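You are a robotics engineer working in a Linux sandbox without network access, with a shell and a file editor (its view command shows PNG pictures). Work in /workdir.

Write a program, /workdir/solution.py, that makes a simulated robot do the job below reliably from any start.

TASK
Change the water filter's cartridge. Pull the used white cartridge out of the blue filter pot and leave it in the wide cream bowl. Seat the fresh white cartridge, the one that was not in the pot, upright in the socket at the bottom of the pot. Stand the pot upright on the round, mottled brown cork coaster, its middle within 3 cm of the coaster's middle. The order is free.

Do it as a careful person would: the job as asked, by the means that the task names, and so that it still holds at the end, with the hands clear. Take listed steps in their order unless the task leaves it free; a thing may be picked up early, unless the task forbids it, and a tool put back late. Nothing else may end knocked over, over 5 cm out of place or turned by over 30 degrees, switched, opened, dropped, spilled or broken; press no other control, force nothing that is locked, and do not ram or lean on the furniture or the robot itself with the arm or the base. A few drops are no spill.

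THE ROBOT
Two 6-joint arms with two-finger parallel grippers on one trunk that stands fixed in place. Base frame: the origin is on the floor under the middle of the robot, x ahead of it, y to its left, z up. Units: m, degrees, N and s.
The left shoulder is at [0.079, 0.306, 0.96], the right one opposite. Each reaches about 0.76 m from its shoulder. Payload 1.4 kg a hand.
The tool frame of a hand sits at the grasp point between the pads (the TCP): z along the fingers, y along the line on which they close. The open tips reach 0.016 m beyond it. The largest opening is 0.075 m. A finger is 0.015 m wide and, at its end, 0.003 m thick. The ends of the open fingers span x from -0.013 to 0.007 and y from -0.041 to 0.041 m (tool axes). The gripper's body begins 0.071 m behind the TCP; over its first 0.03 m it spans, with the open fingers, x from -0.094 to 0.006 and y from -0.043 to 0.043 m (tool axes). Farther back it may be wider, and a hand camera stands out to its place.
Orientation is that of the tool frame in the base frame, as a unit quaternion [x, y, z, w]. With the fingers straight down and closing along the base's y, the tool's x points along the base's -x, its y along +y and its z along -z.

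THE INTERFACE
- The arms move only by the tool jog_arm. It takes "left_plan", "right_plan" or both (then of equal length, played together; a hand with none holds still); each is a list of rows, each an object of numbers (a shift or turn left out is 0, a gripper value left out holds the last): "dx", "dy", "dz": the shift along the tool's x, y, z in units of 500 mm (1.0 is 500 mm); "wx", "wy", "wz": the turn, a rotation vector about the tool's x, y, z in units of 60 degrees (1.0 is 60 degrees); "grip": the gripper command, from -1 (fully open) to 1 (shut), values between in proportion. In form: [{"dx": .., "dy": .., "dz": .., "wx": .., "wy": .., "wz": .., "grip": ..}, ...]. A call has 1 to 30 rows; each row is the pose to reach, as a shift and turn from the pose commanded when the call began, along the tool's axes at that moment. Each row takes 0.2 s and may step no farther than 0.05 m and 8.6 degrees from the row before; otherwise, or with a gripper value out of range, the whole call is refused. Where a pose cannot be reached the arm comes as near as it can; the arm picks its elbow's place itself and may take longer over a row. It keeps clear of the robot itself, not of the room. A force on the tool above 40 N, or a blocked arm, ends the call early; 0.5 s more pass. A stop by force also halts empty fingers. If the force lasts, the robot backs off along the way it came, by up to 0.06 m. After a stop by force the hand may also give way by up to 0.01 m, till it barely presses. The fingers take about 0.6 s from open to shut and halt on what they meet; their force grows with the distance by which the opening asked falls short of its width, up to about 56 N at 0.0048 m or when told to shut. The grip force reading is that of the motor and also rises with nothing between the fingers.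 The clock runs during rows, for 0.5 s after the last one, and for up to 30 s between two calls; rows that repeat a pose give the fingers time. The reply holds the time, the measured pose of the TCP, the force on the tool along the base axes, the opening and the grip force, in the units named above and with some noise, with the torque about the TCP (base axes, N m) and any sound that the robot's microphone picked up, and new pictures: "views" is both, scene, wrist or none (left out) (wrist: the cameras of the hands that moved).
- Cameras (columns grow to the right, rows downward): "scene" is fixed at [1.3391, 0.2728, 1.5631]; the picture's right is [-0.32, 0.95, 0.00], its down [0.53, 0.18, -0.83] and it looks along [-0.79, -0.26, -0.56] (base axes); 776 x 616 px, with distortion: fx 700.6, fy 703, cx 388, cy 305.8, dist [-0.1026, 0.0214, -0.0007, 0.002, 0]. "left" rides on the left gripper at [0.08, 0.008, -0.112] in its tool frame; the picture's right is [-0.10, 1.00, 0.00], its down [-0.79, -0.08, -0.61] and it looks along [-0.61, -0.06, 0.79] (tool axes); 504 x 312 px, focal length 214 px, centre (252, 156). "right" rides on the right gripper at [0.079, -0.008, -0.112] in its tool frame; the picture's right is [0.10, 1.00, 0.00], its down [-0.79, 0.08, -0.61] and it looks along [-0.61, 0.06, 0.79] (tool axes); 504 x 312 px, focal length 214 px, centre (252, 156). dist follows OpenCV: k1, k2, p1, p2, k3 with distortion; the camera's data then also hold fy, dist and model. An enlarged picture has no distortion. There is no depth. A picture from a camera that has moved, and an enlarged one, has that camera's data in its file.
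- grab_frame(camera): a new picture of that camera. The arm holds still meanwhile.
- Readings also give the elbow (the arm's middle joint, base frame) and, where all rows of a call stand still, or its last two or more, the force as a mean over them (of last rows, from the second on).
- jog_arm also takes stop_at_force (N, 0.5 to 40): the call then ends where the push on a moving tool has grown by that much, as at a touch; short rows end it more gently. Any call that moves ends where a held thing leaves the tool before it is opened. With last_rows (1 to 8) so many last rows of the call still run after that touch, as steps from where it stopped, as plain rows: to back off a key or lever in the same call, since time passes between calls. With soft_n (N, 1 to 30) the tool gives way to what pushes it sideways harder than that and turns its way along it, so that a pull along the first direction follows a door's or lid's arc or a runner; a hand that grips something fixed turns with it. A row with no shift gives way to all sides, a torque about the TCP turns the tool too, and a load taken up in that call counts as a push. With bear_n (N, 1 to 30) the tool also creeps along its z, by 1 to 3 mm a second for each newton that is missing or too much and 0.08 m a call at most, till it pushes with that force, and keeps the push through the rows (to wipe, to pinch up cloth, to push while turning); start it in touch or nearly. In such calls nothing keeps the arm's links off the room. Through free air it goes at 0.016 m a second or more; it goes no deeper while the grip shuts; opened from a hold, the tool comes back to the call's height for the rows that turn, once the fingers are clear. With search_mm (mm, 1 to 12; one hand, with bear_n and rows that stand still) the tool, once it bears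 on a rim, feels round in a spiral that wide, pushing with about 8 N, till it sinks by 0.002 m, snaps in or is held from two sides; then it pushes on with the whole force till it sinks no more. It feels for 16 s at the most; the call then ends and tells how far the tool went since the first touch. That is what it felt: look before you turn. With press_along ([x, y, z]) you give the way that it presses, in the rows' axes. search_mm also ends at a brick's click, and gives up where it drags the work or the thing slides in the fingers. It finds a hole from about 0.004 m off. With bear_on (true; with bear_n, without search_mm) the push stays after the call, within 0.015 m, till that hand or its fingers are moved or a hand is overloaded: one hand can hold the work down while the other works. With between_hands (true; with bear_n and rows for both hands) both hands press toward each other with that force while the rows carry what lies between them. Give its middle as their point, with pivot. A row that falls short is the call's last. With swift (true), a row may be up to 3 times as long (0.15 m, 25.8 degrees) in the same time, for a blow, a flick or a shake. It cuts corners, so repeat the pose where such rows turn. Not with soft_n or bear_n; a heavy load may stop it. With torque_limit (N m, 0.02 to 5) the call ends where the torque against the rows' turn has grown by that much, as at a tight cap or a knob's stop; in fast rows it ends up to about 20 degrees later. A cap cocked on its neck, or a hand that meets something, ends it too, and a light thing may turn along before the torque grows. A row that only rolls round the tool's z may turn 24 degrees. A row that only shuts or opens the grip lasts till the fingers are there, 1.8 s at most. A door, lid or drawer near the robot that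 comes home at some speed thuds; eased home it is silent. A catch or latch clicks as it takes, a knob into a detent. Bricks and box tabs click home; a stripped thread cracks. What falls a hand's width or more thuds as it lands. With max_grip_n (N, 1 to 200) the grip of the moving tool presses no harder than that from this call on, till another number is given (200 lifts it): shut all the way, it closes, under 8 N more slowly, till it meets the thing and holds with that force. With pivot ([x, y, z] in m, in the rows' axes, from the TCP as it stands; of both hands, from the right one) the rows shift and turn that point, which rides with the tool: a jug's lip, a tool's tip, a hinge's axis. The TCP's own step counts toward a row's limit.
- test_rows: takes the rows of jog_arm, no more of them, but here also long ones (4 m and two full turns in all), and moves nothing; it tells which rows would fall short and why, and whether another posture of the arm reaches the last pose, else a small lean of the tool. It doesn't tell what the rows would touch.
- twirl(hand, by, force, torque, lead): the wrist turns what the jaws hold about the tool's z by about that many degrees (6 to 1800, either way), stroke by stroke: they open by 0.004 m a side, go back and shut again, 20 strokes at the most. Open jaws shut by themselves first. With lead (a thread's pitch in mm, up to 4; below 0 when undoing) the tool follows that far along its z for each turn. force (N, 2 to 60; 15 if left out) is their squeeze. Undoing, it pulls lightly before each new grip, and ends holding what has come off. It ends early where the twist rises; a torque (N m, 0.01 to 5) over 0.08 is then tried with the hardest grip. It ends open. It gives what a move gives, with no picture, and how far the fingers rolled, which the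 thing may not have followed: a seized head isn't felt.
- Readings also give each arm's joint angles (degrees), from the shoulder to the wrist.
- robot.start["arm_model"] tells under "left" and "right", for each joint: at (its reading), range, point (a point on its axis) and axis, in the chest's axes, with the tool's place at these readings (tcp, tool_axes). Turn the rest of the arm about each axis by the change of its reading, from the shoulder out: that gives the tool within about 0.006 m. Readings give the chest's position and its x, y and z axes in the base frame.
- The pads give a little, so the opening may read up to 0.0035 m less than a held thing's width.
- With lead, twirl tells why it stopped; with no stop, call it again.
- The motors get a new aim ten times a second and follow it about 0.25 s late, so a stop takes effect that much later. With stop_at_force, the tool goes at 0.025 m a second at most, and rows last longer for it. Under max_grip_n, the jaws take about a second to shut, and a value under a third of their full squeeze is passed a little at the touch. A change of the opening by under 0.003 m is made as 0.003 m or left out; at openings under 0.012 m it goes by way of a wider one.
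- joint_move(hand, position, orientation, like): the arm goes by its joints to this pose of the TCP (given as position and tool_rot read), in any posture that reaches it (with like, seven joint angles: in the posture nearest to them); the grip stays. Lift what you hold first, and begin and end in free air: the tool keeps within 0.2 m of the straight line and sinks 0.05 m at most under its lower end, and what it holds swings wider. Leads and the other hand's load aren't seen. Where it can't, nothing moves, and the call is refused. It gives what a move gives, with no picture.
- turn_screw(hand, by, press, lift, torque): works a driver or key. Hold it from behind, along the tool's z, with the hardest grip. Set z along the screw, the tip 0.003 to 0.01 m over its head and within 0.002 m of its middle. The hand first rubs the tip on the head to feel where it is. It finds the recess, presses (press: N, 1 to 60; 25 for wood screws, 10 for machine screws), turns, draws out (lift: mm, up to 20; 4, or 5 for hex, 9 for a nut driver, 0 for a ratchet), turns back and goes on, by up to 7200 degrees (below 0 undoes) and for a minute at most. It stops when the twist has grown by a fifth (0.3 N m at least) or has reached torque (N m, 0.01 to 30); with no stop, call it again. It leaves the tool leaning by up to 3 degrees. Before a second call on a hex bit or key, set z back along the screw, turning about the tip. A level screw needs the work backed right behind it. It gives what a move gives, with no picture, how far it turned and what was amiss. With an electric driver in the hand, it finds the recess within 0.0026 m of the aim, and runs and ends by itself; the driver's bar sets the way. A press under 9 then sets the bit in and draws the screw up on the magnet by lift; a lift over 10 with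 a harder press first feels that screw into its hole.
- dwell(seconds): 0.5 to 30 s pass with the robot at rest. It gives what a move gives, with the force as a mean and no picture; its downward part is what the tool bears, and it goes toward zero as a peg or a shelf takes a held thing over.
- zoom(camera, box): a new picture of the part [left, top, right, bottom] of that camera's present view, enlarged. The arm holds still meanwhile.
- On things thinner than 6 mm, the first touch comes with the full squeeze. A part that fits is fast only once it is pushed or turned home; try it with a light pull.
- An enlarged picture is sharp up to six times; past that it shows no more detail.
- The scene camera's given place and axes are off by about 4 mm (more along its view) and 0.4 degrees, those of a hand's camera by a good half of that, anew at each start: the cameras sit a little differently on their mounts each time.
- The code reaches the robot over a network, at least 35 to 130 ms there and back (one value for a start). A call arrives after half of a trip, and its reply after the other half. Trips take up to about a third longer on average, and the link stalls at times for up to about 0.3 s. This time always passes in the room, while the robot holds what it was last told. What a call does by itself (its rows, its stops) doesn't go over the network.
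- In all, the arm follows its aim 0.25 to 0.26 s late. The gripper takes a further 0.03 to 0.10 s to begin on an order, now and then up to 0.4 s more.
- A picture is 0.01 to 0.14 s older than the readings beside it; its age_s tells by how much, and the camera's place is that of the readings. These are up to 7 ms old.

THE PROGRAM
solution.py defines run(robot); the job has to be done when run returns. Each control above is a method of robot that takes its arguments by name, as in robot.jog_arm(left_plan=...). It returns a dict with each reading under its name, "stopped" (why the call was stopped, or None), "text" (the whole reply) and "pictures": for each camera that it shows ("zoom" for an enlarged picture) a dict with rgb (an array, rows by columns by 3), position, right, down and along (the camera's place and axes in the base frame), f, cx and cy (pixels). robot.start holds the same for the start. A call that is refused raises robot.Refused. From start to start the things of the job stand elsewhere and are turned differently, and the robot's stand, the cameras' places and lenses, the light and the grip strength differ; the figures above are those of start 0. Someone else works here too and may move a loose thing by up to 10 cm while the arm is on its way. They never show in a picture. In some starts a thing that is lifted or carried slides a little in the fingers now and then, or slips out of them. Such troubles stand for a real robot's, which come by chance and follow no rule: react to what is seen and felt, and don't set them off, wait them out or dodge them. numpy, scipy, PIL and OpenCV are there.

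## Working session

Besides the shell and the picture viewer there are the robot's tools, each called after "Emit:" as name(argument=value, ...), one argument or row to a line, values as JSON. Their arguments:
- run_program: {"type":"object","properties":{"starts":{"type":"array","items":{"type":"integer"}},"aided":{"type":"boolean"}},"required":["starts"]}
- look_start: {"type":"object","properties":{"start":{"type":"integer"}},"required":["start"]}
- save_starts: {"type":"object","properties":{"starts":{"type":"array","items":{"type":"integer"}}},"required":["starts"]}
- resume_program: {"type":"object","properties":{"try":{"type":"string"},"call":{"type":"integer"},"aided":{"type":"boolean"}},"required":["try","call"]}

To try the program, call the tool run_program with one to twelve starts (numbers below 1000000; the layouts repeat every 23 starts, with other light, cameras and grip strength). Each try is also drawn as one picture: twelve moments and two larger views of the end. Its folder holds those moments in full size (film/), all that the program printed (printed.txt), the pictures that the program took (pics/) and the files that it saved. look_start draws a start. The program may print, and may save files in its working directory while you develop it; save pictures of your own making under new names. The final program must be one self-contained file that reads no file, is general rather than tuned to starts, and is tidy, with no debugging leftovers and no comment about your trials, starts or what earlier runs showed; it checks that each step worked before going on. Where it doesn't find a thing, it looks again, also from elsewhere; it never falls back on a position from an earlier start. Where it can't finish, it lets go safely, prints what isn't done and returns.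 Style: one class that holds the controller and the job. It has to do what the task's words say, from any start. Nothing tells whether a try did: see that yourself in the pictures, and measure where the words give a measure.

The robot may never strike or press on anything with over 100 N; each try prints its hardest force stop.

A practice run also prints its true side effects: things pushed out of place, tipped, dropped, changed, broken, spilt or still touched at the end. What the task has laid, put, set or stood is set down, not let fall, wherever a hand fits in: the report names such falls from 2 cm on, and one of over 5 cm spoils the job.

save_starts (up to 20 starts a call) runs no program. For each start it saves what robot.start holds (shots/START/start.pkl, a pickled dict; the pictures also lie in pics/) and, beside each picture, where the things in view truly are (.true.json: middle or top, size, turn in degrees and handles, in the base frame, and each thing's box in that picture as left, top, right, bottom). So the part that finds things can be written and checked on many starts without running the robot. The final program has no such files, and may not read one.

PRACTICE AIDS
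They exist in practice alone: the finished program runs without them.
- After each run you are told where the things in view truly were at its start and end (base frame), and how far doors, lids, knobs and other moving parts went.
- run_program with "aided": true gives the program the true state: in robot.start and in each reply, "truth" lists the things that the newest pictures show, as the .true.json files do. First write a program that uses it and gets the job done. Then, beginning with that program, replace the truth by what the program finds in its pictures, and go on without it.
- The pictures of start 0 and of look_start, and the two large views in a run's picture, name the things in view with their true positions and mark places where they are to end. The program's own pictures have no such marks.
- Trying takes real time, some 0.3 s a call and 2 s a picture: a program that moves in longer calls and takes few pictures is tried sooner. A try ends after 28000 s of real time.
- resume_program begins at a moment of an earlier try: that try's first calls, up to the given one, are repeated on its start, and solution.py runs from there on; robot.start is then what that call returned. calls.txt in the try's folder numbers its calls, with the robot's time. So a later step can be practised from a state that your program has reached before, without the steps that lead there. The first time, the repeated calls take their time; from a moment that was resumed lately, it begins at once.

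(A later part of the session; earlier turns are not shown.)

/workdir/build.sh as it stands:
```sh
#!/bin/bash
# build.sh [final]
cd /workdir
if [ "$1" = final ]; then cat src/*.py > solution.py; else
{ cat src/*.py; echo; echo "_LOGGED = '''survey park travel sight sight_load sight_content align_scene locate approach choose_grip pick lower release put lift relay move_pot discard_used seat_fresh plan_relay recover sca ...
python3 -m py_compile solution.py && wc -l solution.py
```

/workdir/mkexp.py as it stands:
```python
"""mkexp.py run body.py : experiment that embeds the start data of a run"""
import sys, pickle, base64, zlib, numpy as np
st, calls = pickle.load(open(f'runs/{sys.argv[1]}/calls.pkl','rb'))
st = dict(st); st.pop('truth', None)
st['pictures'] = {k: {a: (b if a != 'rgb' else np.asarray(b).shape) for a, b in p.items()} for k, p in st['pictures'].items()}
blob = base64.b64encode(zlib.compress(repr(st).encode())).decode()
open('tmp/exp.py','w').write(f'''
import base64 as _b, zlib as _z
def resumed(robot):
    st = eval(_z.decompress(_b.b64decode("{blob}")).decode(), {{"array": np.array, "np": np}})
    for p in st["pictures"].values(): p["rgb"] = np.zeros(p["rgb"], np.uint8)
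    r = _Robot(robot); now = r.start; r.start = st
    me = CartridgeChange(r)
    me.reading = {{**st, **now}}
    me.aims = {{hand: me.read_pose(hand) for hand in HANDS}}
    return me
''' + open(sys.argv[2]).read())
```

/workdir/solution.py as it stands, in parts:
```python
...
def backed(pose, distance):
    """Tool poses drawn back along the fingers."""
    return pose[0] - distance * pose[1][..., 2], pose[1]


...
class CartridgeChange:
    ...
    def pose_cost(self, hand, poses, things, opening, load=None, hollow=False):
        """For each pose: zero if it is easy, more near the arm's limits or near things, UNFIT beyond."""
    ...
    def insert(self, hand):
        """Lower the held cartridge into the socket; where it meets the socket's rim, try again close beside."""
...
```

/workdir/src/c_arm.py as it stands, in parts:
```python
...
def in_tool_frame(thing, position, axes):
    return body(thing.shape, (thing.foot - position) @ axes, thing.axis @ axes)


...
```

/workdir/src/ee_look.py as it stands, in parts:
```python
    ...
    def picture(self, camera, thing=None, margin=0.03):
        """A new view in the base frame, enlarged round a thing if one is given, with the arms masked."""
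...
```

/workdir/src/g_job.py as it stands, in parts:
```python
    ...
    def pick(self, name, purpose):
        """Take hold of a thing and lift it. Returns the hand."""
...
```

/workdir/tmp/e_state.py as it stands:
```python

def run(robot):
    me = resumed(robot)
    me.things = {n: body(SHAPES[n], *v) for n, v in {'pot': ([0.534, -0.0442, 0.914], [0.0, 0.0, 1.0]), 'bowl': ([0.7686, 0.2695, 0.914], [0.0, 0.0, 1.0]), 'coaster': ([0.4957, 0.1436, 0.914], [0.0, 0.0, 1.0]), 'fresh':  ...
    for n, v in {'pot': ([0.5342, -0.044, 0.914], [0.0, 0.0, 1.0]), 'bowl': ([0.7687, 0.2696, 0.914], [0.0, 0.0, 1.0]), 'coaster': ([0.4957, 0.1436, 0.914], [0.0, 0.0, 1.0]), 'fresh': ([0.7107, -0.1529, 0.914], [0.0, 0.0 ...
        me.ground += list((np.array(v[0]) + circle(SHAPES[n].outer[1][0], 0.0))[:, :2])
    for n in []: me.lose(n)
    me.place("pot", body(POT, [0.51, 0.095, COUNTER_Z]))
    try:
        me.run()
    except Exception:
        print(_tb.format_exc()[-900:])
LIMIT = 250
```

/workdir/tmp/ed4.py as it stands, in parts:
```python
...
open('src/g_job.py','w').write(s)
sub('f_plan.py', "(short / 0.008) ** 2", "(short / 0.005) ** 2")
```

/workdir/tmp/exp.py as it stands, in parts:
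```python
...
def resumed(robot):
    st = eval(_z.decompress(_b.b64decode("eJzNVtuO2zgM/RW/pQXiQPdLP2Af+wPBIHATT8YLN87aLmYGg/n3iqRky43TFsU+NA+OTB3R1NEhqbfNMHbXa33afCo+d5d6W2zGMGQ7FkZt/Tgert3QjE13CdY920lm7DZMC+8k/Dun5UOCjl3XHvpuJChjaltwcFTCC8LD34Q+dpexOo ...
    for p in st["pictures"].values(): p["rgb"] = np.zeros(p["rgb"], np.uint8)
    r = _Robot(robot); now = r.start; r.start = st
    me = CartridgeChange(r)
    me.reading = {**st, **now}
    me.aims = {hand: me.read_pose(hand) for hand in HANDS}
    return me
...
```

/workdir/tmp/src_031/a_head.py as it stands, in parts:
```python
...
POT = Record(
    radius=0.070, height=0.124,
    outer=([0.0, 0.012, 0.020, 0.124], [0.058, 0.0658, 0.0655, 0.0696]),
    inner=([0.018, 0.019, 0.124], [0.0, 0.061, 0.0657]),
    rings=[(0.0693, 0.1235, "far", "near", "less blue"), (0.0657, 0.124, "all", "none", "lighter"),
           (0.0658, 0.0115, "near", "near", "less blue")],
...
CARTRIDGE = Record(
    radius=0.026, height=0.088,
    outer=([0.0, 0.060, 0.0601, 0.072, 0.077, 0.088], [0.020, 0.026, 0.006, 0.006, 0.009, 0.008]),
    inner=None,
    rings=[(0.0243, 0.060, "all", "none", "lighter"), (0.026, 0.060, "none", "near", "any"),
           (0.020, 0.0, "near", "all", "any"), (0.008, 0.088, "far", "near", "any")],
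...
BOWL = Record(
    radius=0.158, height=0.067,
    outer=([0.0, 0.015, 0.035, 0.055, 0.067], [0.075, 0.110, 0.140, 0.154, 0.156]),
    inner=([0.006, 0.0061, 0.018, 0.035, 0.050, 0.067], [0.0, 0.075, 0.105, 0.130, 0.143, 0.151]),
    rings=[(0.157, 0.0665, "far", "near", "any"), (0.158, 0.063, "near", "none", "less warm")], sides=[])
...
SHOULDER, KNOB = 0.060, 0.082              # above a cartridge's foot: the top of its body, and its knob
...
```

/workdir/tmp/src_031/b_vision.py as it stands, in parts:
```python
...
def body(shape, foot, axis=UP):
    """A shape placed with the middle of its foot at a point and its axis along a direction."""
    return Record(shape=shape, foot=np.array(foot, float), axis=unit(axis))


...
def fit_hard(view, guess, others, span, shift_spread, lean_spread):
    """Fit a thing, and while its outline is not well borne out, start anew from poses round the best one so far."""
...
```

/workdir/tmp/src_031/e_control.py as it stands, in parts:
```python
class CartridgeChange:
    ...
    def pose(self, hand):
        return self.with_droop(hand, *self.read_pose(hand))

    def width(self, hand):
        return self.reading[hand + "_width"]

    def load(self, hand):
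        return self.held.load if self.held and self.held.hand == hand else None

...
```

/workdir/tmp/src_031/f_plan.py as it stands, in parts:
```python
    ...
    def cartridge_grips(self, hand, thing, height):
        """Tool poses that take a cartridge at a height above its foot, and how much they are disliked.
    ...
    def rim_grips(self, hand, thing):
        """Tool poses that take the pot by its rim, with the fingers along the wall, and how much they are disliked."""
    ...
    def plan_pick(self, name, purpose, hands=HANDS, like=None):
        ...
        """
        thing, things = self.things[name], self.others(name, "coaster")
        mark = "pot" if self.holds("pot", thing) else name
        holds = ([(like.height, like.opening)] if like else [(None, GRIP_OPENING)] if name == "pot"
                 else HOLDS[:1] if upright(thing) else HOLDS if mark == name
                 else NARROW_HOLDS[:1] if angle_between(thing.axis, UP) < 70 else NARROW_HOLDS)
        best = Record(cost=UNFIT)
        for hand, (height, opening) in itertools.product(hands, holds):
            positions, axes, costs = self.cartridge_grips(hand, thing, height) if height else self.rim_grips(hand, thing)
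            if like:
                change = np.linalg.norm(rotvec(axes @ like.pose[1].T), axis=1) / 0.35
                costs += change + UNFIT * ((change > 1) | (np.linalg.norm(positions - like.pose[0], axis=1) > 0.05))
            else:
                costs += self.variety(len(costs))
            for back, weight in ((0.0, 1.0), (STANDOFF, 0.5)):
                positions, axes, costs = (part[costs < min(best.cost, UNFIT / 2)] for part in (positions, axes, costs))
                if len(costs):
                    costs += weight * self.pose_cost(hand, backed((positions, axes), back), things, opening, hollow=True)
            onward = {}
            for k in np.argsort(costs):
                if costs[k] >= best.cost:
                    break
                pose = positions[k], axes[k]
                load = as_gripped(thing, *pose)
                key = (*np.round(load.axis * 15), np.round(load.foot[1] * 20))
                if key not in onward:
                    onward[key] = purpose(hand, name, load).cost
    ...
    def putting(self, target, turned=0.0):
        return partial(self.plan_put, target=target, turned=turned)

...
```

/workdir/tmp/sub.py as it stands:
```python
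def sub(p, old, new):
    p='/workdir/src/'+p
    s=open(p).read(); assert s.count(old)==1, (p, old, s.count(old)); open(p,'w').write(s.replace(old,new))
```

```bash
cd /workdir; cat debug.py; grep -n "approach\|pick\|Trouble" runs/031_start38/log.txt | head -30
```

```text
# ================= development wrapper (not part of the final program)
import time as _time, traceback as _tb, pickle as _pickle
_file = open('log.txt', 'w')
_state = Record(truth={}, n=0, me=None, depth=0)
np.set_printoptions(precision=4, suppress=True, linewidth=200)


def _note_truth(reply):
    for t in reply.get("truth") or []:
        if isinstance(t, dict) and "centre" in t:
            if "drawer" not in t["name"]:
                key = t["name"] + "'" * sum(u["name"] == t["name"] for u in reply["truth"][:reply["truth"].index(t)])
                _state.truth[key] = t


class _Robot:
    def __init__(self, robot):
        self._r = robot
        self.start = robot.start
        self.Refused = robot.Refused
        self.calls = 0
        _note_truth(robot.start)

    def __getattr__(self, name):
        f = getattr(self._r, name)
        def call(**k):
            self.calls += 1
            r = f(**k)
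            _note_truth(r)
            _calls.append((name, k, {a: b for a, b in r.items() if a not in ("pictures", "text")}))
            if name in ("jog_arm", "dwell"):
                hs = [h for h in HANDS if h + "_plan" in k] or list(HANDS)
                extra = [x for x in r if "reach" in x or "sound" in x or "heard" in x]
                for h in hs:
                    _log(f"#{self.calls} {name} {h} n={len(k.get(h + '_plan', []))} t={r.get('t')} p={r[h + '_position']} F={r[h + '_contact_force']} w={r[h + '_width']} g={r[h + '_grip_force']}",
                         r["stopped"] or "", *[f"{x}: {r[x]}" for x in extra])
            return r
        return call


def _log(*a):
    _file.write("  " * _state.depth + " ".join(str(x) for x in a) + "\n"); _file.flush()


def _fmt(a):
    if isinstance(a, Record) and hasattr(a, "foot") and hasattr(a, "axis"):
        return f"<{a.foot} {a.axis}>"
    if isinstance(a, Record) and hasattr(a, "rgb"):
        return "view"
    if isinstance(a, Record):
        return "{" + ", ".join(f"{k}={_fmt(v)}" for k, v in vars(a).items()) + "}"
    if isinstance(a, tuple) and len(a) == 2 and getattr(a[1], "shape", None) == (3, 3):
        return f"({a[0]} z={a[1][:, 2]})"
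    if isinstance(a, np.ndarray) and a.size > 9:
        return "points"
    if callable(a):
        return getattr(a, "__name__", "f")
    if isinstance(a, float):
        return f"{a:.4f}"
    return str(a)


_fit = fit
def fit(view, guess, others=(), *a, **k):
    seen = _fit(view, guess, others, *a, **k)
    if a and a[0] == 0:
        return seen
    _state.n += 1
    name = [n for n, s in SHAPES.items() if s is guess.shape][0]
    _log(f"fit[{_state.n}] {name} d={(seen.foot - guess.foot) * 1000} lean={angle_between(seen.axis, guess.axis):.1f} sup={seen.support:.2f} n={seen.count}")
    im = np.ascontiguousarray(view.rgb[:, :, ::-1].astype(np.uint8))
    for t, col in ((guess, (0, 255, 255)), (seen, (0, 0, 255))):
        P = outline(view, t, others, 64)[0]
        for u in project(view, P):
            cv2.circle(im, tuple(int(x) for x in u * 16), 16, col, -1, cv2.LINE_AA, 4)
    cv2.putText(im, f"{_state.n} {name} {seen.support:.2f} {seen.count}", (5, 20), 0, 0.6, (0, 255, 0), 2)
    cv2.imwrite(f"fit_{_state.n:03d}.jpg", im)
    if DUMP:
        _pickle.dump((Record(**{**vars(view), "slopes": {}, "rgb": view.rgb.astype(np.uint8), "mask": view.mask.astype(np.uint8)}), name, vars(guess), [vars(o) for o in others], a, k), open(f"fit_{_state.n:03d}.pkl", "wb"))
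    return seen


def _wrap(name):
    f = getattr(CartridgeChange, name)
    def g(self, *a, **k):
        _state.me = self
        _log(f"> {name}", *map(_fmt, a))
        _state.depth += 1
        t0 = _time.process_time()
        try:
            r = f(self, *a, **k)
        except Exception as e:
            _state.depth -= 1
            _log(f"! {name}: {e!r}")
            raise
        _state.depth -= 1
        more = ""
        if name == "sight":
            d = self.droop[a[0]]
            more = f"drop={d.drop * 1000:.1f} twist={np.degrees(d.twist)} thing={_fmt(self.things[a[1]])}"
        if name in ("sight_load", "pick") and self.held:
            l = self.held.load
            more = f"load={_fmt(l)} knob={(l.foot + KNOB * l.axis) * 1000} world={_fmt(moved(l, *self.pose(self.held.hand)))}"
        if r is not None or more:
            _log(f"< {name}", _fmt(r), more, f"cpu={_time.process_time() - t0:.1f}")
        if name in ("survey",):
            for n, t in self.things.items():
                _log("   known", n, _fmt(t))
        if name in ("survey", "sight", "sight_load") and _state.truth:
            for n, t in _state.truth.items():
                if name == "survey" or t != _seen.get(n):
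                    _log("   truth", n, t["centre"], t.get("foot_top_z"), {k: v for k, v in t.items() if k in ("lean", "tilt", "up", "axis")})
                _seen[n] = t
        return r
    setattr(CartridgeChange, name, g)


_seen = {}
_calls = []
DUMP = True
for _n in _LOGGED:
    if hasattr(CartridgeChange, _n):
        _wrap(_n)


def run(robot):
    try:
        CartridgeChange(_Robot(robot)).run()
    except Exception:
        print(_tb.format_exc()[-600:]); _log(_tb.format_exc())
    _pickle.dump(({a: b for a, b in robot.start.items() if a != "text"}, _calls), open("calls.pkl", "wb"))


LIMIT = 900
_old_getattr = _Robot.__getattr__
def _limited(self, name):
    if self.calls > LIMIT:
        raise KeyError("call limit")
    return _old_getattr(self, name)
_Robot.__getattr__ = _limited
62:    > pick pot plan_coaster
63:      > approach pot plan_coaster
87:      < approach {cost=0.2661, hand=right, pose=([ 0.56   -0.1642  1.028 ] z=[ 0.7894  0.2188 -0.5736]), height=None, opening=0.0400}  cpu=1.8
98:    < pick right load=<[0.1057 0.0592 0.0602] [-0.8513  0.0361 -0.5235]> knob=[35.8942 62.194  17.2816] world=<[ 0.5352 -0.109   0.9301] [0.0526 0.0522 0.9972]> cpu=2.4
170:    > pick used plan_bowl
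171:      > approach used plan_bowl
194:      < approach {cost=1.3326, hand=left, pose=([0.5011 0.0884 1.0211] z=[ 0.6376 -0.3058 -0.7071]), height=0.0820, opening=0.0400}  cpu=1.5
204:    < pick left load=<[0.0602 0.0014 0.0576] [-0.7098 -0.0187 -0.7041]> knob=[ 2.017  -0.1288 -0.174 ] world=<[0.5001 0.0901 1.0712] [-0.0362 -0.0052  0.9993]> cpu=1.6
295:      > pick fresh f
296:        > approach fresh f
328:        < approach {cost=4.6513, hand=right, pose=([ 0.8187 -0.1376  0.9998] z=[0.9185 0.3857 0.0872]), height=0.0820, opening=0.0400}  cpu=1.1
332:      ! pick: RuntimeError('the fingers shut to 0.000 m, not on the fresh cartridge')
373:      > pick fresh f
374:        > approach fresh f
404:        < approach {cost=7.7343, hand=right, pose=([ 0.8199 -0.1423  0.9992] z=[0.9203 0.3813 0.0872]), height=0.0820, opening=0.0400}  cpu=1.2
408:      ! pick: RuntimeError('the fingers shut to 0.000 m, not on the fresh cartridge')
449:      > pick fresh f
450:        > approach fresh f
481:        < approach {cost=16.4792, hand=right, pose=([ 0.8189 -0.1485  0.9992] z=[0.925  0.3773 0.0436]), height=0.0820, opening=0.0400}  cpu=1.3
485:      ! pick: RuntimeError('the fingers shut to 0.000 m, not on the fresh cartridge')
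526:      > pick fresh f
527:        > approach fresh f
555:        < approach {cost=16.7686, hand=right, pose=([ 0.8193 -0.1489  0.9992] z=[0.9253 0.3768 0.0436]), height=0.0820, opening=0.0400}  cpu=1.4
559:      ! pick: RuntimeError('the fingers shut to 0.000 m, not on the fresh cartridge')
600:      > pick fresh f
601:        > approach fresh f
632:        < approach {cost=17.6745, hand=right, pose=([ 0.8188 -0.1474  0.9992] z=[0.9244 0.3789 0.0436]), height=0.0820, opening=0.0400}  cpu=1.5
636:      ! pick: RuntimeError('the fingers shut to 0.000 m, not on the fresh cartridge')
677:      > pick fresh f
678:        > approach fresh f
```

```bash
cd /workdir; python3 - <<'EOF'
import sys; sys.path.insert(0,'tmp')
from sub import sub
sub('f_plan.py', '''            positions, axes, costs = self.cartridge_grips(hand, thing, height) if height else self.rim_grips(hand, thing)
''', '''            grips = self.cartridge_grips(hand, thing, height) if height else self.rim_grips(hand, thing)
            positions, axes, costs = grips
''')
sub('f_plan.py', '''                    costs += weight * self.pose_cost(hand, backed((positions, axes), back), things, opening, hollow=True)
''', '''                    poses = backed((positions, axes), back)
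                    costs += weight * self.pose_cost(hand, poses, things, opening, hollow=True)
''')
EOF
./build.sh final; awk 'length > 120 {print FILENAME": "FNR": "length}' solution.py; cp -r src tmp/src_032; sed -n 295,335p runs/031_start38/log.txt | sed 's/^ *//; s/jog_arm //; s/cpu=.*//; s/  */ /g' | cut -c1-190
```

```text
1733 solution.py
> pick fresh f
> approach fresh f
> choose_grip fresh f
< choose_grip {cost=3.1812, hand=right, pose=([ 0.8127 -0.1376 1. ] z=[0.9216 0.3881 0. ]), height=0.0820, opening=0.0400} 
> travel right ([ 0.6456 -0.2046 1.11 ] z=[ 0.7973 0.3382 -0.4999])
#102 right n=18 t=149.0 p=[0.6443, -0.2087, 1.105] F=[-5.9, -1.0, -3.5] w=0.0402 g=0.0 
> sight right fresh 0.0400
fit[51] used d=[ 5.1838 5.8175 -6.9998] lean=0.3 sup=0.75 n=191
< sight view drop=-4.6 twist=[-0.5357 -5.4095 0. ] thing=<[ 0.8168 -0.1327 0.914 ] [0. 0. 1.]> 
> choose_grip fresh f ['right']
< choose_grip {cost=4.4672, hand=right, pose=([ 0.815 -0.1334 0.9998] z=[0.9161 0.3913 0.0872]), height=0.0820, opening=0.0400} 
> travel right ([ 0.7784 -0.1491 0.9963] z=[0.9161 0.3913 0.0872]) 0.0200
#104 right n=13 t=152.8 p=[0.7765, -0.1519, 0.9936] F=[-7.9, -1.3, 0.1] w=0.0402 g=0.0 
> sight right fresh 0.0150 1.0000
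fit[52] used d=[ 7.005 -2.9635 -8.0572] lean=1.7 sup=0.82 n=136
< sight view drop=-14.1 twist=[-0.7587 -3.7316 0. ] thing=<[ 0.8212 -0.1365 0.914 ] [0. 0. 1.]> 
> choose_grip fresh f ['right'] {cost=4.4672, hand=right, pose=([ 0.815 -0.1334 0.9998] z=[0.9161 0.3913 0.0872]), height=0.0820, opening=0.0400}
< choose_grip {cost=4.6513, hand=right, pose=([ 0.8187 -0.1376 0.9998] z=[0.9185 0.3857 0.0872]), height=0.0820, opening=0.0400} 
#106 right n=3 t=154.9 p=[0.7769, -0.1514, 0.997] F=[-5.6, -1.5, 0.8] w=0.0324 g=0.0 
#107 right n=8 t=157.1 p=[0.7667, -0.1235, 1.0081] F=[13.1, 2.5, -2.0] w=0.0324 g=0.2 
#108 right n=3 t=158.3 p=[0.764, -0.1243, 1.0185] F=[5.1, 0.8, -1.0] w=0.0324 g=0.0 
#109 right n=15 t=161.9 p=[0.8025, -0.1126, 1.0387] F=[3.9, 0.4, 1.3] w=0.0324 g=0.0 
#110 right n=11 t=164.8 p=[0.806, -0.1104, 1.0052] F=[-0.6, -0.8, -0.2] w=0.0324 g=0.0 
#111 right n=8 t=167.0 p=[0.8071, -0.1132, 1.0054] F=[-0.8, 0.0, 0.3] w=0.0324 g=0.1 
#112 right n=8 t=169.2 p=[0.8097, -0.1207, 1.0058] F=[-5.3, -0.8, 0.8] w=0.0324 g=0.0 
#113 right n=7 t=171.2 p=[0.8105, -0.1215, 1.0035] F=[-3.8, -0.3, 1.0] w=0.0324 g=0.0 
#114 right n=8 t=173.5 p=[0.8144, -0.1264, 0.9911] F=[5.3, 1.8, 0.3] w=0.0324 g=0.1 
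#115 right n=8 t=175.7 p=[0.8122, -0.1271, 0.9815] F=[-8.7, -1.3, -1.5] w=0.0324 g=0.1 
#116 right n=11 t=178.5 p=[0.8147, -0.1267, 0.9933] F=[9.6, 1.4, -1.3] w=0.0324 g=0.0 
#117 right n=8 t=180.9 p=[0.814, -0.1332, 0.9982] F=[-4.2, 0.2, -1.1] w=0.0324 g=0.0 
#118 right n=8 t=183.1 p=[0.8166, -0.1327, 0.9996] F=[5.1, 1.1, 1.6] w=0.0324 g=0.0 
#119 right n=8 t=185.3 p=[0.8161, -0.1325, 0.9872] F=[0.1, 0.5, 0.4] w=0.0324 g=0.2 
#120 right n=8 t=187.6 p=[0.8177, -0.1364, 0.9886] F=[-2.8, -0.8, -0.1] w=0.0324 g=0.0 
< approach {cost=4.6513, hand=right, pose=([ 0.8187 -0.1376 0.9998] z=[0.9185 0.3857 0.0872]), height=0.0820, opening=0.0400} 
#121 right n=3 t=189.0 p=[0.818, -0.1368, 0.9907] F=[-2.4, -0.9, -0.1] w=0.0 g=40.6 
#122 right n=3 t=190.6 p=[0.8188, -0.1374, 0.9907] F=[-0.3, 0.2, 0.3] w=0.0399 g=0.1 
#123 right n=11 t=193.4 p=[0.7689, -0.1459, 1.0223] F=[-1.6, 0.6, -0.8] w=0.0399 g=0.1 
! pick: RuntimeError('the fingers shut to 0.000 m, not on the fresh cartridge')
! carry: RuntimeError('the fingers shut to 0.000 m, not on the fresh cartridge')
! relay: RuntimeError('the fingers shut to 0.000 m, not on the fresh cartridge')
! seat_fresh: RuntimeError('the fingers shut to 0.000 m, not on the fresh cartridge')
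```

Emit:
run_program(
  starts=[98,99,100],
  aided=false,
)

```text
start 98: the program ran to its end; ended at 224 s after 165 calls; force stops 0; side effects: none; picture: runs/032_start98/film.png
truly, at the start (base frame, m): filter cartridge middle [0.539, -0.05, 0.978], turned -90.0 degrees; stoneware fruit bowl middle [0.772, 0.264, 0.948], turned 170.0 degrees; filter cartridge middle [0.715, -0.159, 0.958], turned -168.0 degrees; water filter pot middle [0.539, -0.05, 0.976], turned -90.0 degrees; cork coaster middle [0.502, 0.138, 0.917], turned 116.0 degrees
truly, at the end (base frame, m): filter cartridge middle [0.717, 0.258, 0.964], turned -57.0 degrees; stoneware fruit bowl middle [0.772, 0.264, 0.948], turned 170.0 degrees; filter cartridge middle [0.507, 0.137, 0.984], turned -134.0 degrees; cartridge seat in the filter pot top [0.506, 0.137, 0.939], turned -67.0 degrees; water filter pot middle [0.506, 0.137, 0.982], turned -67.0 degrees; cork coaster middle [0.502, 0.138, 0.917], turned 116.0 degrees
truly, parts that move: island top drawer slides from 0 (shut) to 440 (open) mm: 0 at the start, 0 to 0 on the way, 0 at the end
Trouble: the fresh cartridge slipped out of the fingers.
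The job is done.

start 99: the program ran to its end; ended at 324 s after 219 calls; force stops 0; side effects: none; picture: runs/032_start99/film.png
truly, at the start (base frame, m): filter cartridge middle [0.431, -0.05, 0.978], turned -90.0 degrees; stoneware fruit bowl middle [0.773, 0.182, 0.948], turned 146.0 degrees; filter cartridge middle [0.658, -0.204, 0.958], turned 34.0 degrees; cartridge seat in the filter pot top [0.431, -0.05, 0.933], turned -90.0 degrees; water filter pot middle [0.431, -0.05, 0.976], turned -90.0 degrees; cork coaster middle [0.448, 0.117, 0.917], turned 8.0 degrees
truly, at the end (base frame, m): filter cartridge middle [0.745, 0.186, 0.964], turned -64.0 degrees; stoneware fruit bowl middle [0.773, 0.182, 0.948], turned 146.0 degrees; filter cartridge middle [0.453, 0.119, 0.984], turned 55.0 degrees; cartridge seat in the filter pot top [0.452, 0.119, 0.939], turned -65.0 degrees; water filter pot middle [0.452, 0.119, 0.982], turned -65.0 degrees; cork coaster middle [0.448, 0.117, 0.917], turned 8.0 degrees
truly, parts that move: island top drawer slides from 0 (shut) to 440 (open) mm: 0 at the start, 0 to 0 on the way, 0 at the end
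Trouble: the used cartridge slipped out of the fingers.
Trouble: the pot slipped out of the fingers.
Trouble: the fresh cartridge is not where it was seen.
The job is done.

start 100: the program ran to its end; ended at 215 s after 166 calls; force stops 0; side effects: none; picture: runs/032_start100/film.png
truly, at the start (base frame, m): filter cartridge middle [0.52, 0.059, 0.978], turned -90.0 degrees; stoneware fruit bowl middle [0.805, 0.224, 0.948], turned 13.0 degrees; filter cartridge middle [0.717, -0.016, 0.958], turned -4.0 degrees; water filter pot middle [0.52, 0.059, 0.976], turned -90.0 degrees; cork coaster middle [0.411, 0.219, 0.917], turned 28.0 degrees
truly, at the end (base frame, m): filter cartridge middle [0.752, 0.227, 0.964], turned -62.0 degrees; stoneware fruit bowl middle [0.805, 0.224, 0.948], turned 13.0 degrees; filter cartridge middle [0.416, 0.218, 0.984], turned 19.0 degrees; water filter pot middle [0.415, 0.218, 0.982], turned -86.0 degrees; cork coaster middle [0.411, 0.219, 0.917], turned 28.0 degrees
truly, parts that move: island top drawer slides from 0 (shut) to 440 (open) mm: 0 at the start, 0 to 0 on the way, 0 at the end
The job is done.
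```

```bash
cd /workdir; ls runs/032_start99 runs/032_start99/film | head -40
```

```text
runs/032_start99:
calls.txt
film
film.png
pics
printed.txt
solution.py

runs/032_start99/film:
00_0s.png
01_4s.png
02_29s.png
03_51s.png
04_83s.png
05_108s.png
06_137s.png
07_174s.png
08_216s.png
09_229s.png
10_282s.png
11_324s.png
```

View /workdir/runs/032_start99/film.png

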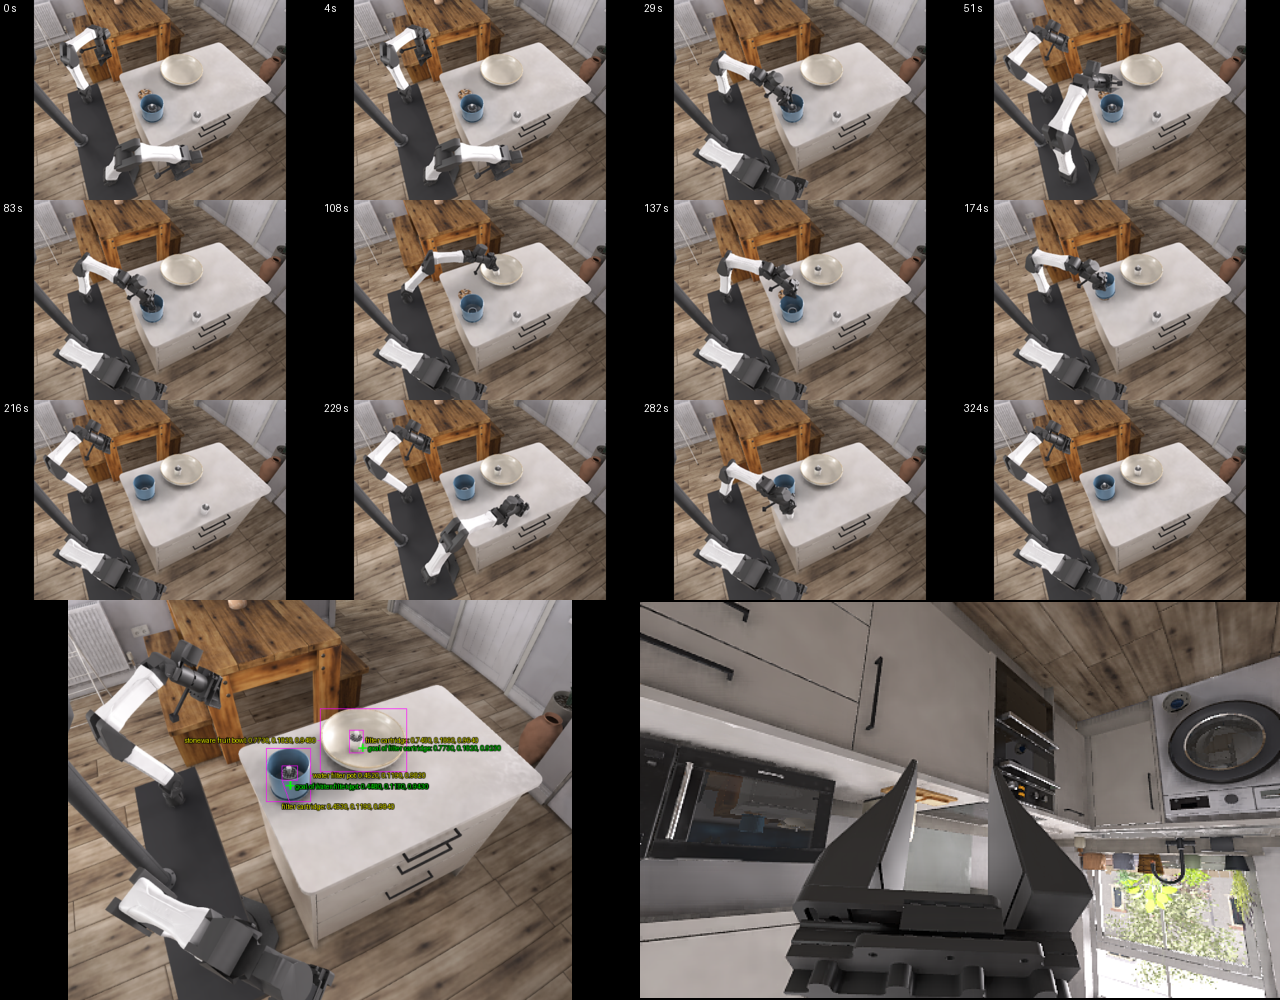

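```bash
cd /workdir; for s in 38 61 27; do echo == $s; grep -n "> pick fresh" runs/031_start$s/log.txt | head -1; n=$(grep -n "> pick fresh" runs/031_start$s/log.txt | head -1 | cut -d: -f1); sed -n "$((n-16)),$((n+6))p" runs/031_start$s/log.txt | grep "known\|truth\|#\|choose" | sed 's/^ *//; s/jog_arm //; s/cpu=.*//; s/  */ /g' | cut -c1-170; done; cat tmp/mkstate.py; ls runs/030_start15
```

```text
== 38
295:      > pick fresh f
known pot <[0.5061 0.0937 0.92 ] [0. 0. 1.]>
known bowl <[0.8106 0.1429 0.914 ] [0. 0. 1.]>
known coaster <[0.5059 0.0891 0.914 ] [0. 0. 1.]>
known fresh <[ 0.8127 -0.1375 0.914 ] [0. 0. 1.]>
known used <[0.7655 0.1529 0.9215] [0. 0. 1.]>
truth filter cartridge [0.764, 0.153, 0.964] [0.92, 1.008] {'tilt': 0}
truth stoneware fruit bowl [0.807, 0.139, 0.948] [0.914, 0.981] {'tilt': 0}
truth filter cartridge' [0.808, -0.14, 0.958] [0.914, 1.002] {'tilt': 0}
truth water filter pot [0.502, 0.094, 0.982] [0.92, 1.044] {'tilt': 0}
truth cork coaster [0.502, 0.089, 0.917] [0.914, 0.92] {'tilt': 0}
> choose_grip fresh f
< choose_grip {cost=3.1812, hand=right, pose=([ 0.8127 -0.1376 1. ] z=[0.9216 0.3881 0. ]), height=0.0820, opening=0.0400} 
#102 right n=18 t=149.0 p=[0.6443, -0.2087, 1.105] F=[-5.9, -1.0, -3.5] w=0.0402 g=0.0 
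== 61
275:      > pick fresh f
known pot <[0.5071 0.0961 0.92 ] [0. 0. 1.]>
known bowl <[0.8095 0.1376 0.914 ] [0. 0. 1.]>
known coaster <[0.5047 0.0879 0.914 ] [0. 0. 1.]>
known fresh <[ 0.8105 -0.1416 0.914 ] [0. 0. 1.]>
known used <[0.7602 0.1473 0.9215] [0. 0. 1.]>
truth filter cartridge [0.759, 0.15, 0.964] [0.92, 1.008] {'tilt': 0}
truth stoneware fruit bowl [0.807, 0.139, 0.948] [0.914, 0.981] {'tilt': 0}
truth filter cartridge' [0.808, -0.14, 0.958] [0.914, 1.002] {'tilt': 0}
truth water filter pot [0.505, 0.097, 0.982] [0.92, 1.044] {'tilt': 0}
truth cork coaster [0.502, 0.089, 0.917] [0.914, 0.92] {'tilt': 0}
> choose_grip fresh f
< choose_grip {cost=2.9860, hand=right, pose=([ 0.8105 -0.1416 1. ] z=[0.9233 0.384 0. ]), height=0.0820, opening=0.0400} 
#103 right n=3 t=146.7 p=[0.1307, -0.5603, 1.1169] F=[-0.7, 1.6, -1.8] w=0.0394 g=0.0 
#104 right n=25 t=152.4 p=[0.6422, -0.2114, 1.102] F=[-9.6, -2.0, -6.4] w=0.0394 g=0.0 
== 27
268:      > pick fresh f
known pot <[0.4315 0.0787 0.92 ] [0. 0. 1.]>
known bowl <[0.7246 0.3247 0.914 ] [0. 0. 1.]>
known coaster <[0.4297 0.0772 0.914 ] [0. 0. 1.]>
known fresh <[0.7555 0.0111 0.914 ] [0. 0. 1.]>
known used <[0.6987 0.3203 0.9201] [0. 0. 1.]>
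truth filter cartridge [0.698, 0.32, 0.964] [0.92, 1.008] {'tilt': 0}
truth stoneware fruit bowl [0.725, 0.325, 0.948] [0.914, 0.981] {'tilt': 0}
truth filter cartridge' [0.754, 0.01, 0.958] [0.914, 1.002] {'tilt': 0}
truth water filter pot [0.429, 0.08, 0.982] [0.92, 1.044] {'tilt': 0}
truth cork coaster [0.428, 0.078, 0.917] [0.914, 0.92] {'tilt': 0}
> choose_grip fresh f
< choose_grip {cost=2.7568, hand=right, pose=([0.7555 0.0111 1. ] z=[0.8213 0.5705 0. ]), height=0.0820, opening=0.0400} 
#95 right n=3 t=131.1 p=[0.3034, -0.4161, 1.1278] F=[-1.5, 2.4, -2.1] w=0.0402 g=0.0 
#96 right n=21 t=136.1 p=[0.6791, -0.0424, 1.0961] F=[-9.0, -3.6, -4.1] w=0.0402 g=0.1 
"""mkstate.py run call [lost names...] : experiment that goes on with the things known before that call"""
import sys, re, os
run, call, lost = sys.argv[1], int(sys.argv[2]), sys.argv[3:]
known = {}; block = False; ground = None
for l in open(f'runs/{run}/log.txt'):
    m = re.match(r"\s*#(\d+) ", l)
    if m and int(m[1]) > call: break
    m = re.search(r"known (\w+) <\[(.*?)\] \[(.*?)\]>", l)
    if m:
        if not block and known and ground is None: ground = dict(known)
        known[m[1]] = ([float(x) for x in m[2].split()], [float(x) for x in m[3].split()])
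    block = bool(m)
open('tmp/e_state.py', 'w').write(f'''
def run(robot):
    me = resumed(robot)
    me.things = {{n: body(SHAPES[n], *v) for n, v in {known!r}.items()}}
    for n, v in {ground!r}.items():
        me.ground += list((np.array(v[0]) + circle(SHAPES[n].outer[1][0], 0.0))[:, :2])
    for n in {lost!r}: me.lose(n)
    try:
        me.run()
    except Exception:
        print(_tb.format_exc()[-900:])
''')
os.system(f'python3 mkexp.py {run} tmp/e_state.py && ./build.sh tmp/exp.py')
calls.txt
film
film.png
fit_001.jpg
fit_001.pkl
fit_002.jpg
fit_002.pkl
fit_003.jpg
fit_003.pkl
hand_01_before.png
hand_02_after.png
hand_03_lifted.png
log.txt
pics
printed.txt
scene_01_before.png
scene_02_after.png
scene_03_lifted.png
solution.py
```

```bash
cd /workdir; sed -n 95,108p runs/031_start38/calls.txt | cut -c1-100; sed -n 99,106p runs/031_start61/calls.txt | cut -c1-100; sed -n 91,98p runs/031_start27/calls.txt | cut -c1-100
cat > tmp/e_far2.py <<'EOF'
LIMIT = 110
def run(robot):
    me = resumed(robot)
    me.things = THINGS()
    T = me.things["fresh"]; T = body(CARTRIDGE, T.foot)
    me.droop["right"] = DROOP
    cnt = [0]
    def scene(tag):
        v = me.picture("scene", T, 0.06)
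        cnt[0] += 1
        cv2.imwrite(f"scene_{cnt[0]:02d}_{tag}.png", v.rgb[:, :, ::-1].astype(np.uint8))
        r = me.robot.grab_frame(camera="right")
        cv2.imwrite(f"hand_{cnt[0]:02d}_{tag}.png", np.asarray(r["pictures"]["right"]["rgb"])[:, :, ::-1].astype(np.uint8))
        k = in_tool_frame(me.things["fresh"], *me.pose("right"))
        s = fit_hard(me.picture("right", me.things["fresh"], 0.02), me.things["fresh"], [], 0.012, (0.01,) * 3, 2.0)
        m = in_tool_frame(s, *me.pose("right"))
        print(tag, me.reading["right_position"], me.width("right"), "knob", ((k.foot + KNOB * k.axis) * 1000).round(1), "seen", ((m.foot + KNOB * m.axis) * 1000).round(1), m.axis.round(2), round(s.support, 2), s.count, [(t.get("centre"), t.get("tilt")) for t in r["truth"] if "cartridge" in t["name"]][-1:])
    so = me.set_opening
    def set_opening(hand, o):
        if o == 0: scene("before")
        so(hand, o)
        if o == 0: scene("after")
    me.set_opening = set_opening
    try:
        me.pick("fresh", me.putting(body(CARTRIDGE, [0.6, -0.12, 0.914])))
        scene("lifted")
    except Exception:
        print(_tb.format_exc()[-300:])
EOF
cat > tmp/st38.py <<'EOF'
THINGS = lambda: {"fresh": body(CARTRIDGE, [0.8127, -0.1375, 0.914]), "pot": body(POT, [0.506, 0.093, 0.92]), "bowl": body(BOWL, [0.81, 0.142, 0.914])}
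DROOP = Record(drop=0.002, twist=np.radians([-0.5, -5.0, 0]))
EOF
cat > tmp/st61.py <<'EOF'
THINGS = lambda: {"fresh": body(CARTRIDGE, [0.8105, -0.1416, 0.914]), "pot": body(POT, [0.506, 0.093, 0.92]), "bowl": body(BOWL, [0.81, 0.139, 0.914])}
DROOP = Record(drop=0.005, twist=np.radians([0.0, 1.0, 0]))
EOF
cat > tmp/st27.py <<'EOF'
THINGS = lambda: {"fresh": body(CARTRIDGE, [0.7555, 0.0111, 0.914]), "pot": body(POT, [0.4315, 0.0787, 0.92]), "bowl": body(BOWL, [0.7246, 0.3247, 0.914])}
DROOP = Record(drop=0.005, twist=np.radians([0.0, 1.0, 0]))
EOF
cat > far.sh <<'EOF'
#!/bin/bash
cd /workdir; cat tmp/st$1.py tmp/e_far2.py > tmp/e_tmp.py; python3 mkexp.py 031_start$1 tmp/e_tmp.py && ./build.sh tmp/exp.py
EOF
chmod +x far.sh; ./far.sh 38
```

```text
95 140.4 s jog_arm
96 140.6 s zoom
97 140.8 s zoom
98 141.0 s zoom
99 141.2 s grab_frame
100 141.4 s zoom
101 141.6 s zoom
102 149.0 s jog_arm
103 149.1 s zoom
104 152.8 s jog_arm
105 152.9 s zoom
106 154.9 s jog_arm
107 157.1 s jog_arm
108 158.3 s jog_arm
99 141.7 s zoom
100 141.9 s grab_frame
101 142.1 s zoom
102 142.3 s zoom
103 146.7 s jog_arm
104 152.4 s jog_arm
105 152.5 s zoom
106 156.3 s jog_arm
91 126.8 s zoom
92 127.0 s grab_frame
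93 127.2 s zoom
94 127.4 s zoom
95 131.1 s jog_arm
96 136.1 s jog_arm
97 136.2 s zoom
98 138.8 s jog_arm
1917 solution.py
```

Emit:
resume_program(
  try="031_start38",
  call=101,
  aided=true,
)

```text
start 38: the program ran to its end; ended at 189 s after 27 calls; force stops 0; side effects: none; picture: runs/033_start38/film.png
truly, at the start (base frame, m): filter cartridge middle [0.531, -0.1, 0.978], turned -90.0 degrees; stoneware fruit bowl middle [0.807, 0.139, 0.948], turned -12.0 degrees; filter cartridge middle [0.808, -0.14, 0.958], turned 119.0 degrees; water filter pot middle [0.531, -0.1, 0.976], turned -90.0 degrees; cork coaster middle [0.502, 0.089, 0.917], turned -86.0 degrees
truly, at the end (base frame, m): filter cartridge middle [0.764, 0.153, 0.964], turned -42.0 degrees; stoneware fruit bowl middle [0.807, 0.139, 0.948], turned -12.0 degrees; filter cartridge middle [0.789, -0.162, 0.962], turned 83.0 degrees; water filter pot middle [0.502, 0.094, 0.982], turned -67.0 degrees; cork coaster middle [0.502, 0.089, 0.917], turned -86.0 degrees; island top drawer middle [0.883, -0.064, 0.783], slid to 0.0 (shut 0.0, open 0.44)
truly, parts that move: island top drawer slides from 0 (shut) to 440 (open) mm: 0 at the start, 0 to 0 on the way, 0 at the end
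before [0.8159, -0.14, 0.9838] 0.0324 knob [0.8 2.2 5.8] seen [ 4.5 -2.9 13.8] [-0.67 -0.74  0.03] 0.86 135 [(None, None)]
after [0.8163, -0.14, 0.9886] 0.0 knob [4.  5.9 5.2] seen [15.1 -5.3 14.9] [-0.67 -0.74  0.04] 0.79 128 [(None, None)]
^^^^^^^^^^^^^^^^^^^^^^^^^^^^^^^^^^^^^^^^^
  File "solution.py", line 1828, in g
    r = f(self, *a, **k)
  File "solution.py", line 1500, in pick
    raise RuntimeError(f"the fingers shut to {width:.3f} m, not on {TITLES[name]}")
RuntimeError: the fingers shut to 0.000 m, not on the fresh cartridge
```

```bash
cd /workdir; python3 - <<'EOF'
import cv2, glob, numpy as np
fs = sorted(glob.glob('runs/033_start38/hand_*')) + sorted(glob.glob('runs/033_start38/scene_*'))
ims = [cv2.imread(f) for f in fs]
a = [cv2.resize(i[60:280, 130:400], (540, 440), interpolation=cv2.INTER_CUBIC) for i in ims[:2]]
b = [cv2.resize(i, (540, 540)) for i in ims[2:]]
cv2.imwrite('tmp/m.png', np.vstack([np.hstack(a), np.hstack(b)]))
EOF
grep "#\|sight view\|choose_grip {" runs/033_start38/log.txt | sed 's/^ *//; s/jog_arm //; s/cpu=.*//; s/  */ /g' | cut -c1-150
```

```text
< choose_grip {cost=3.5750, hand=right, pose=([ 0.8123 -0.1377 1. ] z=[0.9207 0.3878 0.0436]), height=0.0820, opening=0.0400} 
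#1 right n=18 t=146.1 p=[0.6412, -0.2063, 1.1158] F=[-4.6, -2.1, -2.6] w=0.0402 g=0.0 
< sight view drop=-10.1 twist=[-1.2282 -4.4724 0. ] thing=<[ 0.8184 -0.1322 0.914 ] [0. 0. 1.]> 
< choose_grip {cost=4.4572, hand=right, pose=([ 0.8141 -0.134 0.9998] z=[0.9187 0.3925 0.0436]), height=0.0820, opening=0.0400} 
#3 right n=13 t=149.9 p=[0.772, -0.1498, 0.9914] F=[-7.2, -1.4, 0.4] w=0.0402 g=0.2 
< sight view drop=-14.2 twist=[-0.9691 -3.5182 0. ] thing=<[ 0.821 -0.137 0.914] [0. 0. 1.]> 
< choose_grip {cost=4.4446, hand=right, pose=([ 0.8168 -0.1388 0.9998] z=[0.9213 0.3863 0.0436]), height=0.0820, opening=0.0400} 
#5 right n=3 t=151.8 p=[0.7726, -0.1487, 0.9912] F=[-5.1, -1.6, 1.3] w=0.0324 g=0.0 
#6 right n=8 t=154.1 p=[0.7628, -0.1213, 1.0035] F=[2.9, 0.7, -2.1] w=0.0324 g=0.0 
#7 right n=3 t=155.3 p=[0.7608, -0.1219, 1.0154] F=[0.8, -0.2, -2.2] w=0.0324 g=0.0 
#8 right n=16 t=159.2 p=[0.8025, -0.1115, 1.0298] F=[5.9, 2.3, 2.3] w=0.0324 g=0.2 
#9 right n=8 t=161.4 p=[0.8037, -0.1114, 1.0192] F=[0.0, -0.6, 0.9] w=0.0324 g=0.1 
#10 right n=11 t=164.2 p=[0.8058, -0.1148, 1.0007] F=[0.6, 0.3, 0.6] w=0.0324 g=0.0 
#11 right n=8 t=166.4 p=[0.8077, -0.1163, 1.0022] F=[6.0, 2.9, 0.7] w=0.0324 g=0.0 
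#12 right n=7 t=168.5 p=[0.8059, -0.1172, 1.0042] F=[-9.2, -2.0, -1.1] w=0.0324 g=0.0 
#13 right n=8 t=170.7 p=[0.8099, -0.123, 1.0038] F=[-1.0, -0.6, -0.1] w=0.0324 g=0.1 
#14 right n=8 t=173.0 p=[0.8114, -0.1268, 1.0033] F=[-2.9, 0.0, 1.4] w=0.0324 g=0.1 
#15 right n=8 t=175.2 p=[0.8101, -0.1284, 1.0026] F=[-15.6, -3.3, 1.6] w=0.0324 g=0.0 
#16 right n=8 t=177.4 p=[0.8121, -0.1291, 0.9899] F=[-4.4, -1.4, 0.6] w=0.0324 g=0.1 
#17 right n=8 t=179.6 p=[0.814, -0.1331, 0.9891] F=[4.9, 0.9, 0.8] w=0.0324 g=0.0 
#18 right n=8 t=181.8 p=[0.8159, -0.14, 0.9838] F=[-0.6, 0.5, 0.6] w=0.0324 g=0.1 
#22 right n=3 t=183.9 p=[0.8163, -0.14, 0.9886] F=[4.5, 1.7, 0.7] w=0.0 g=41.3 
#26 right n=3 t=186.1 p=[0.8166, -0.1402, 0.9858] F=[6.1, 0.9, 0.3] w=0.0399 g=0.0 
#27 right n=11 t=188.9 p=[0.7709, -0.1626, 1.0156] F=[-5.1, -0.8, -0.9] w=0.0402 g=0.0 
```

View /workdir/tmp/m.png

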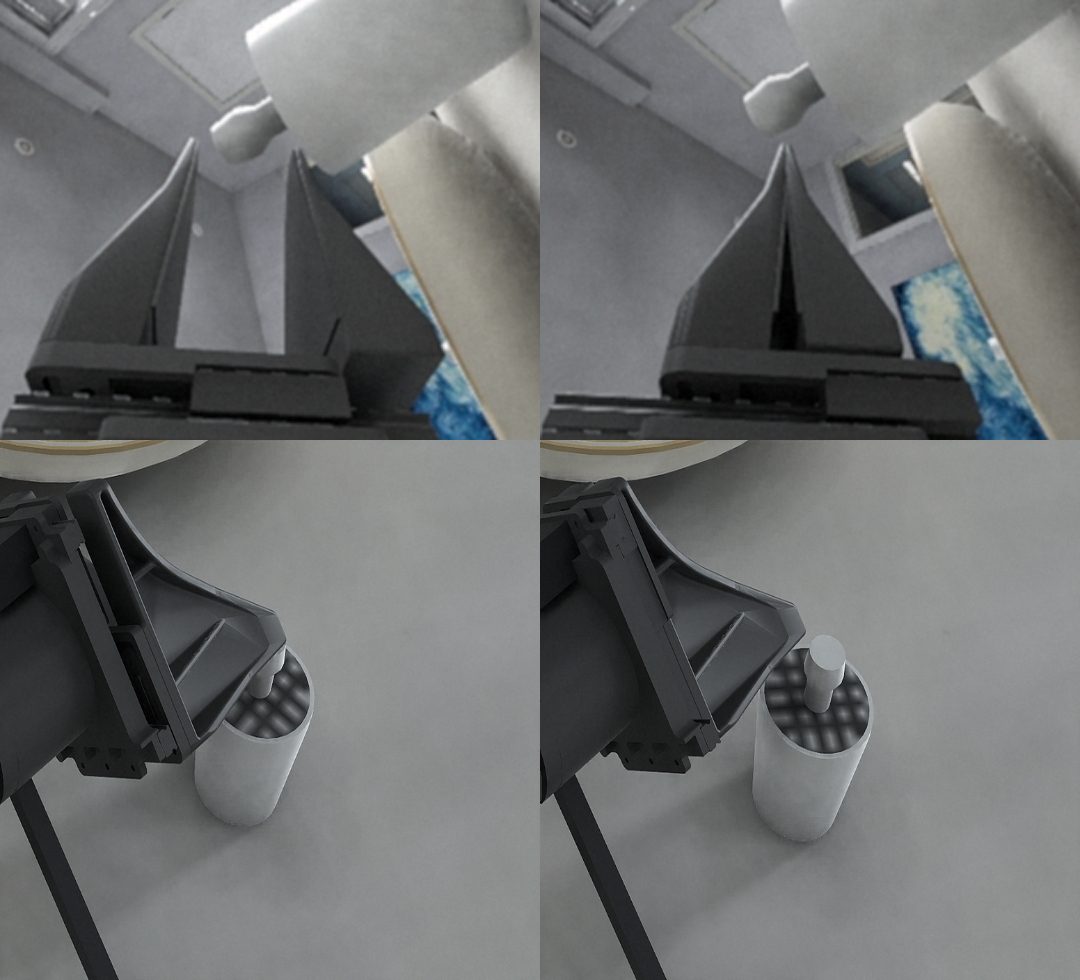

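```bash
cd /workdir; ls runs/033_start38/pics | head -30; python3 - <<'EOF'
import pickle, numpy as np
st, calls = pickle.load(open('runs/031_start38/calls.pkl','rb'))
for i,(n,k,r) in enumerate(calls):
    if 100 <= i <= 135:
        t = [(x['centre'], x.get('tilt')) for x in r.get('truth') or [] if x.get('name')=='filter cartridge' and 'centre' in x and x['centre'][1] < -0.05]
        if n!='jog_arm' or i in (101,103,119,120): print(i+1, n, r.get('right_position'), r.get('right_joint angles'), t)
print(st['arm_model']['right'])
EOF
```

```text
124_zoom.json
124_zoom.png
126_zoom.json
126_zoom.png
129_zoom.json
129_zoom.png
147_zoom.json
147_zoom.png
148_right.json
148_right.png
149_zoom.json
149_zoom.png
151_zoom.json
151_zoom.png
152_right.json
152_right.png
153_zoom.json
153_zoom.png
101 zoom None None [([0.808, -0.14, 0.958], 0)]
102 jog_arm [0.6443, -0.2087, 1.105] [8.6, 33.2, 0.0, 51.7, 38.8, 77.2, -52.7] [([0.808, -0.14, 0.958], 0)]
103 zoom None None [([0.808, -0.14, 0.958], 0)]
104 jog_arm [0.7765, -0.1519, 0.9936] [11.5, 58.9, 0.0, 60.6, -28.6, 78.1, -46.8] [([0.808, -0.14, 0.958], 0)]
105 zoom None None [([0.808, -0.14, 0.958], 0)]
120 jog_arm [0.8177, -0.1364, 0.9886] [12.3, 78.5, 0.0, 25.5, -15.8, 79.7, -46.3] [([0.808, -0.14, 0.958], 0)]
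121 jog_arm [0.818, -0.1368, 0.9907] [12.2, 78.7, 0.0, 25.1, -16.1, 79.5, -46.3] [([0.814, -0.142, 0.958], 0)]
125 zoom None None [([0.815, -0.142, 0.958], 0)]
126 zoom None None [([0.815, -0.142, 0.958], 0)]
127 zoom None None [([0.815, -0.142, 0.958], 0)]
128 grab_frame None None [([0.815, -0.142, 0.958], 0)]
129 zoom None None [([0.815, -0.142, 0.958], 0)]
130 zoom None None [([0.815, -0.142, 0.958], 0)]
132 zoom None None [([0.815, -0.142, 0.958], 0)]
134 zoom None None [([0.815, -0.142, 0.958], 0)]
{'at': [0.23, 7.94, 0.0, 118.35, 54.15, 89.68, -0.3], 'range': [[-148.0, 173.0], [-88.0, 118.0], [0.0, 0.0], [2.0, 175.0], [-88.0, 88.0], [2.0, 178.0], [-118.0, 118.0]], 'point': [[0.06, -0.3, -0.0409], [0.08, -0.2999, 0.0], [0.08, -0.2999, 0.0], [0.1165, -0.2997, 0.2615], [0.3495, -0.2988, 0.1648], [0.3884, -0.2987, 0.0905], [0.3486, -0.2986, 0.0555]], 'axis': [[0.0, 0.0, 1.0], [-0.0041, 1.0, 0.0], [0.0, 0.0, 0.0], [-0.0041, 1.0, 0.0], [-0.0041, 1.0, 0.0], [-1.0, -0.0041, 0.0077], [-0.0077, 0.0055, -1.0]], 'slides': [False, False, False, False, False, False, False], 'tcp': [0.3036, -0.2983, -0.0751], 'tool_axes': [[-0.9999, -0.0093, 0.0077], [-0.0093, 0.9999, 0.0056], [-0.0077, 0.0055, -1.0]]}
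```

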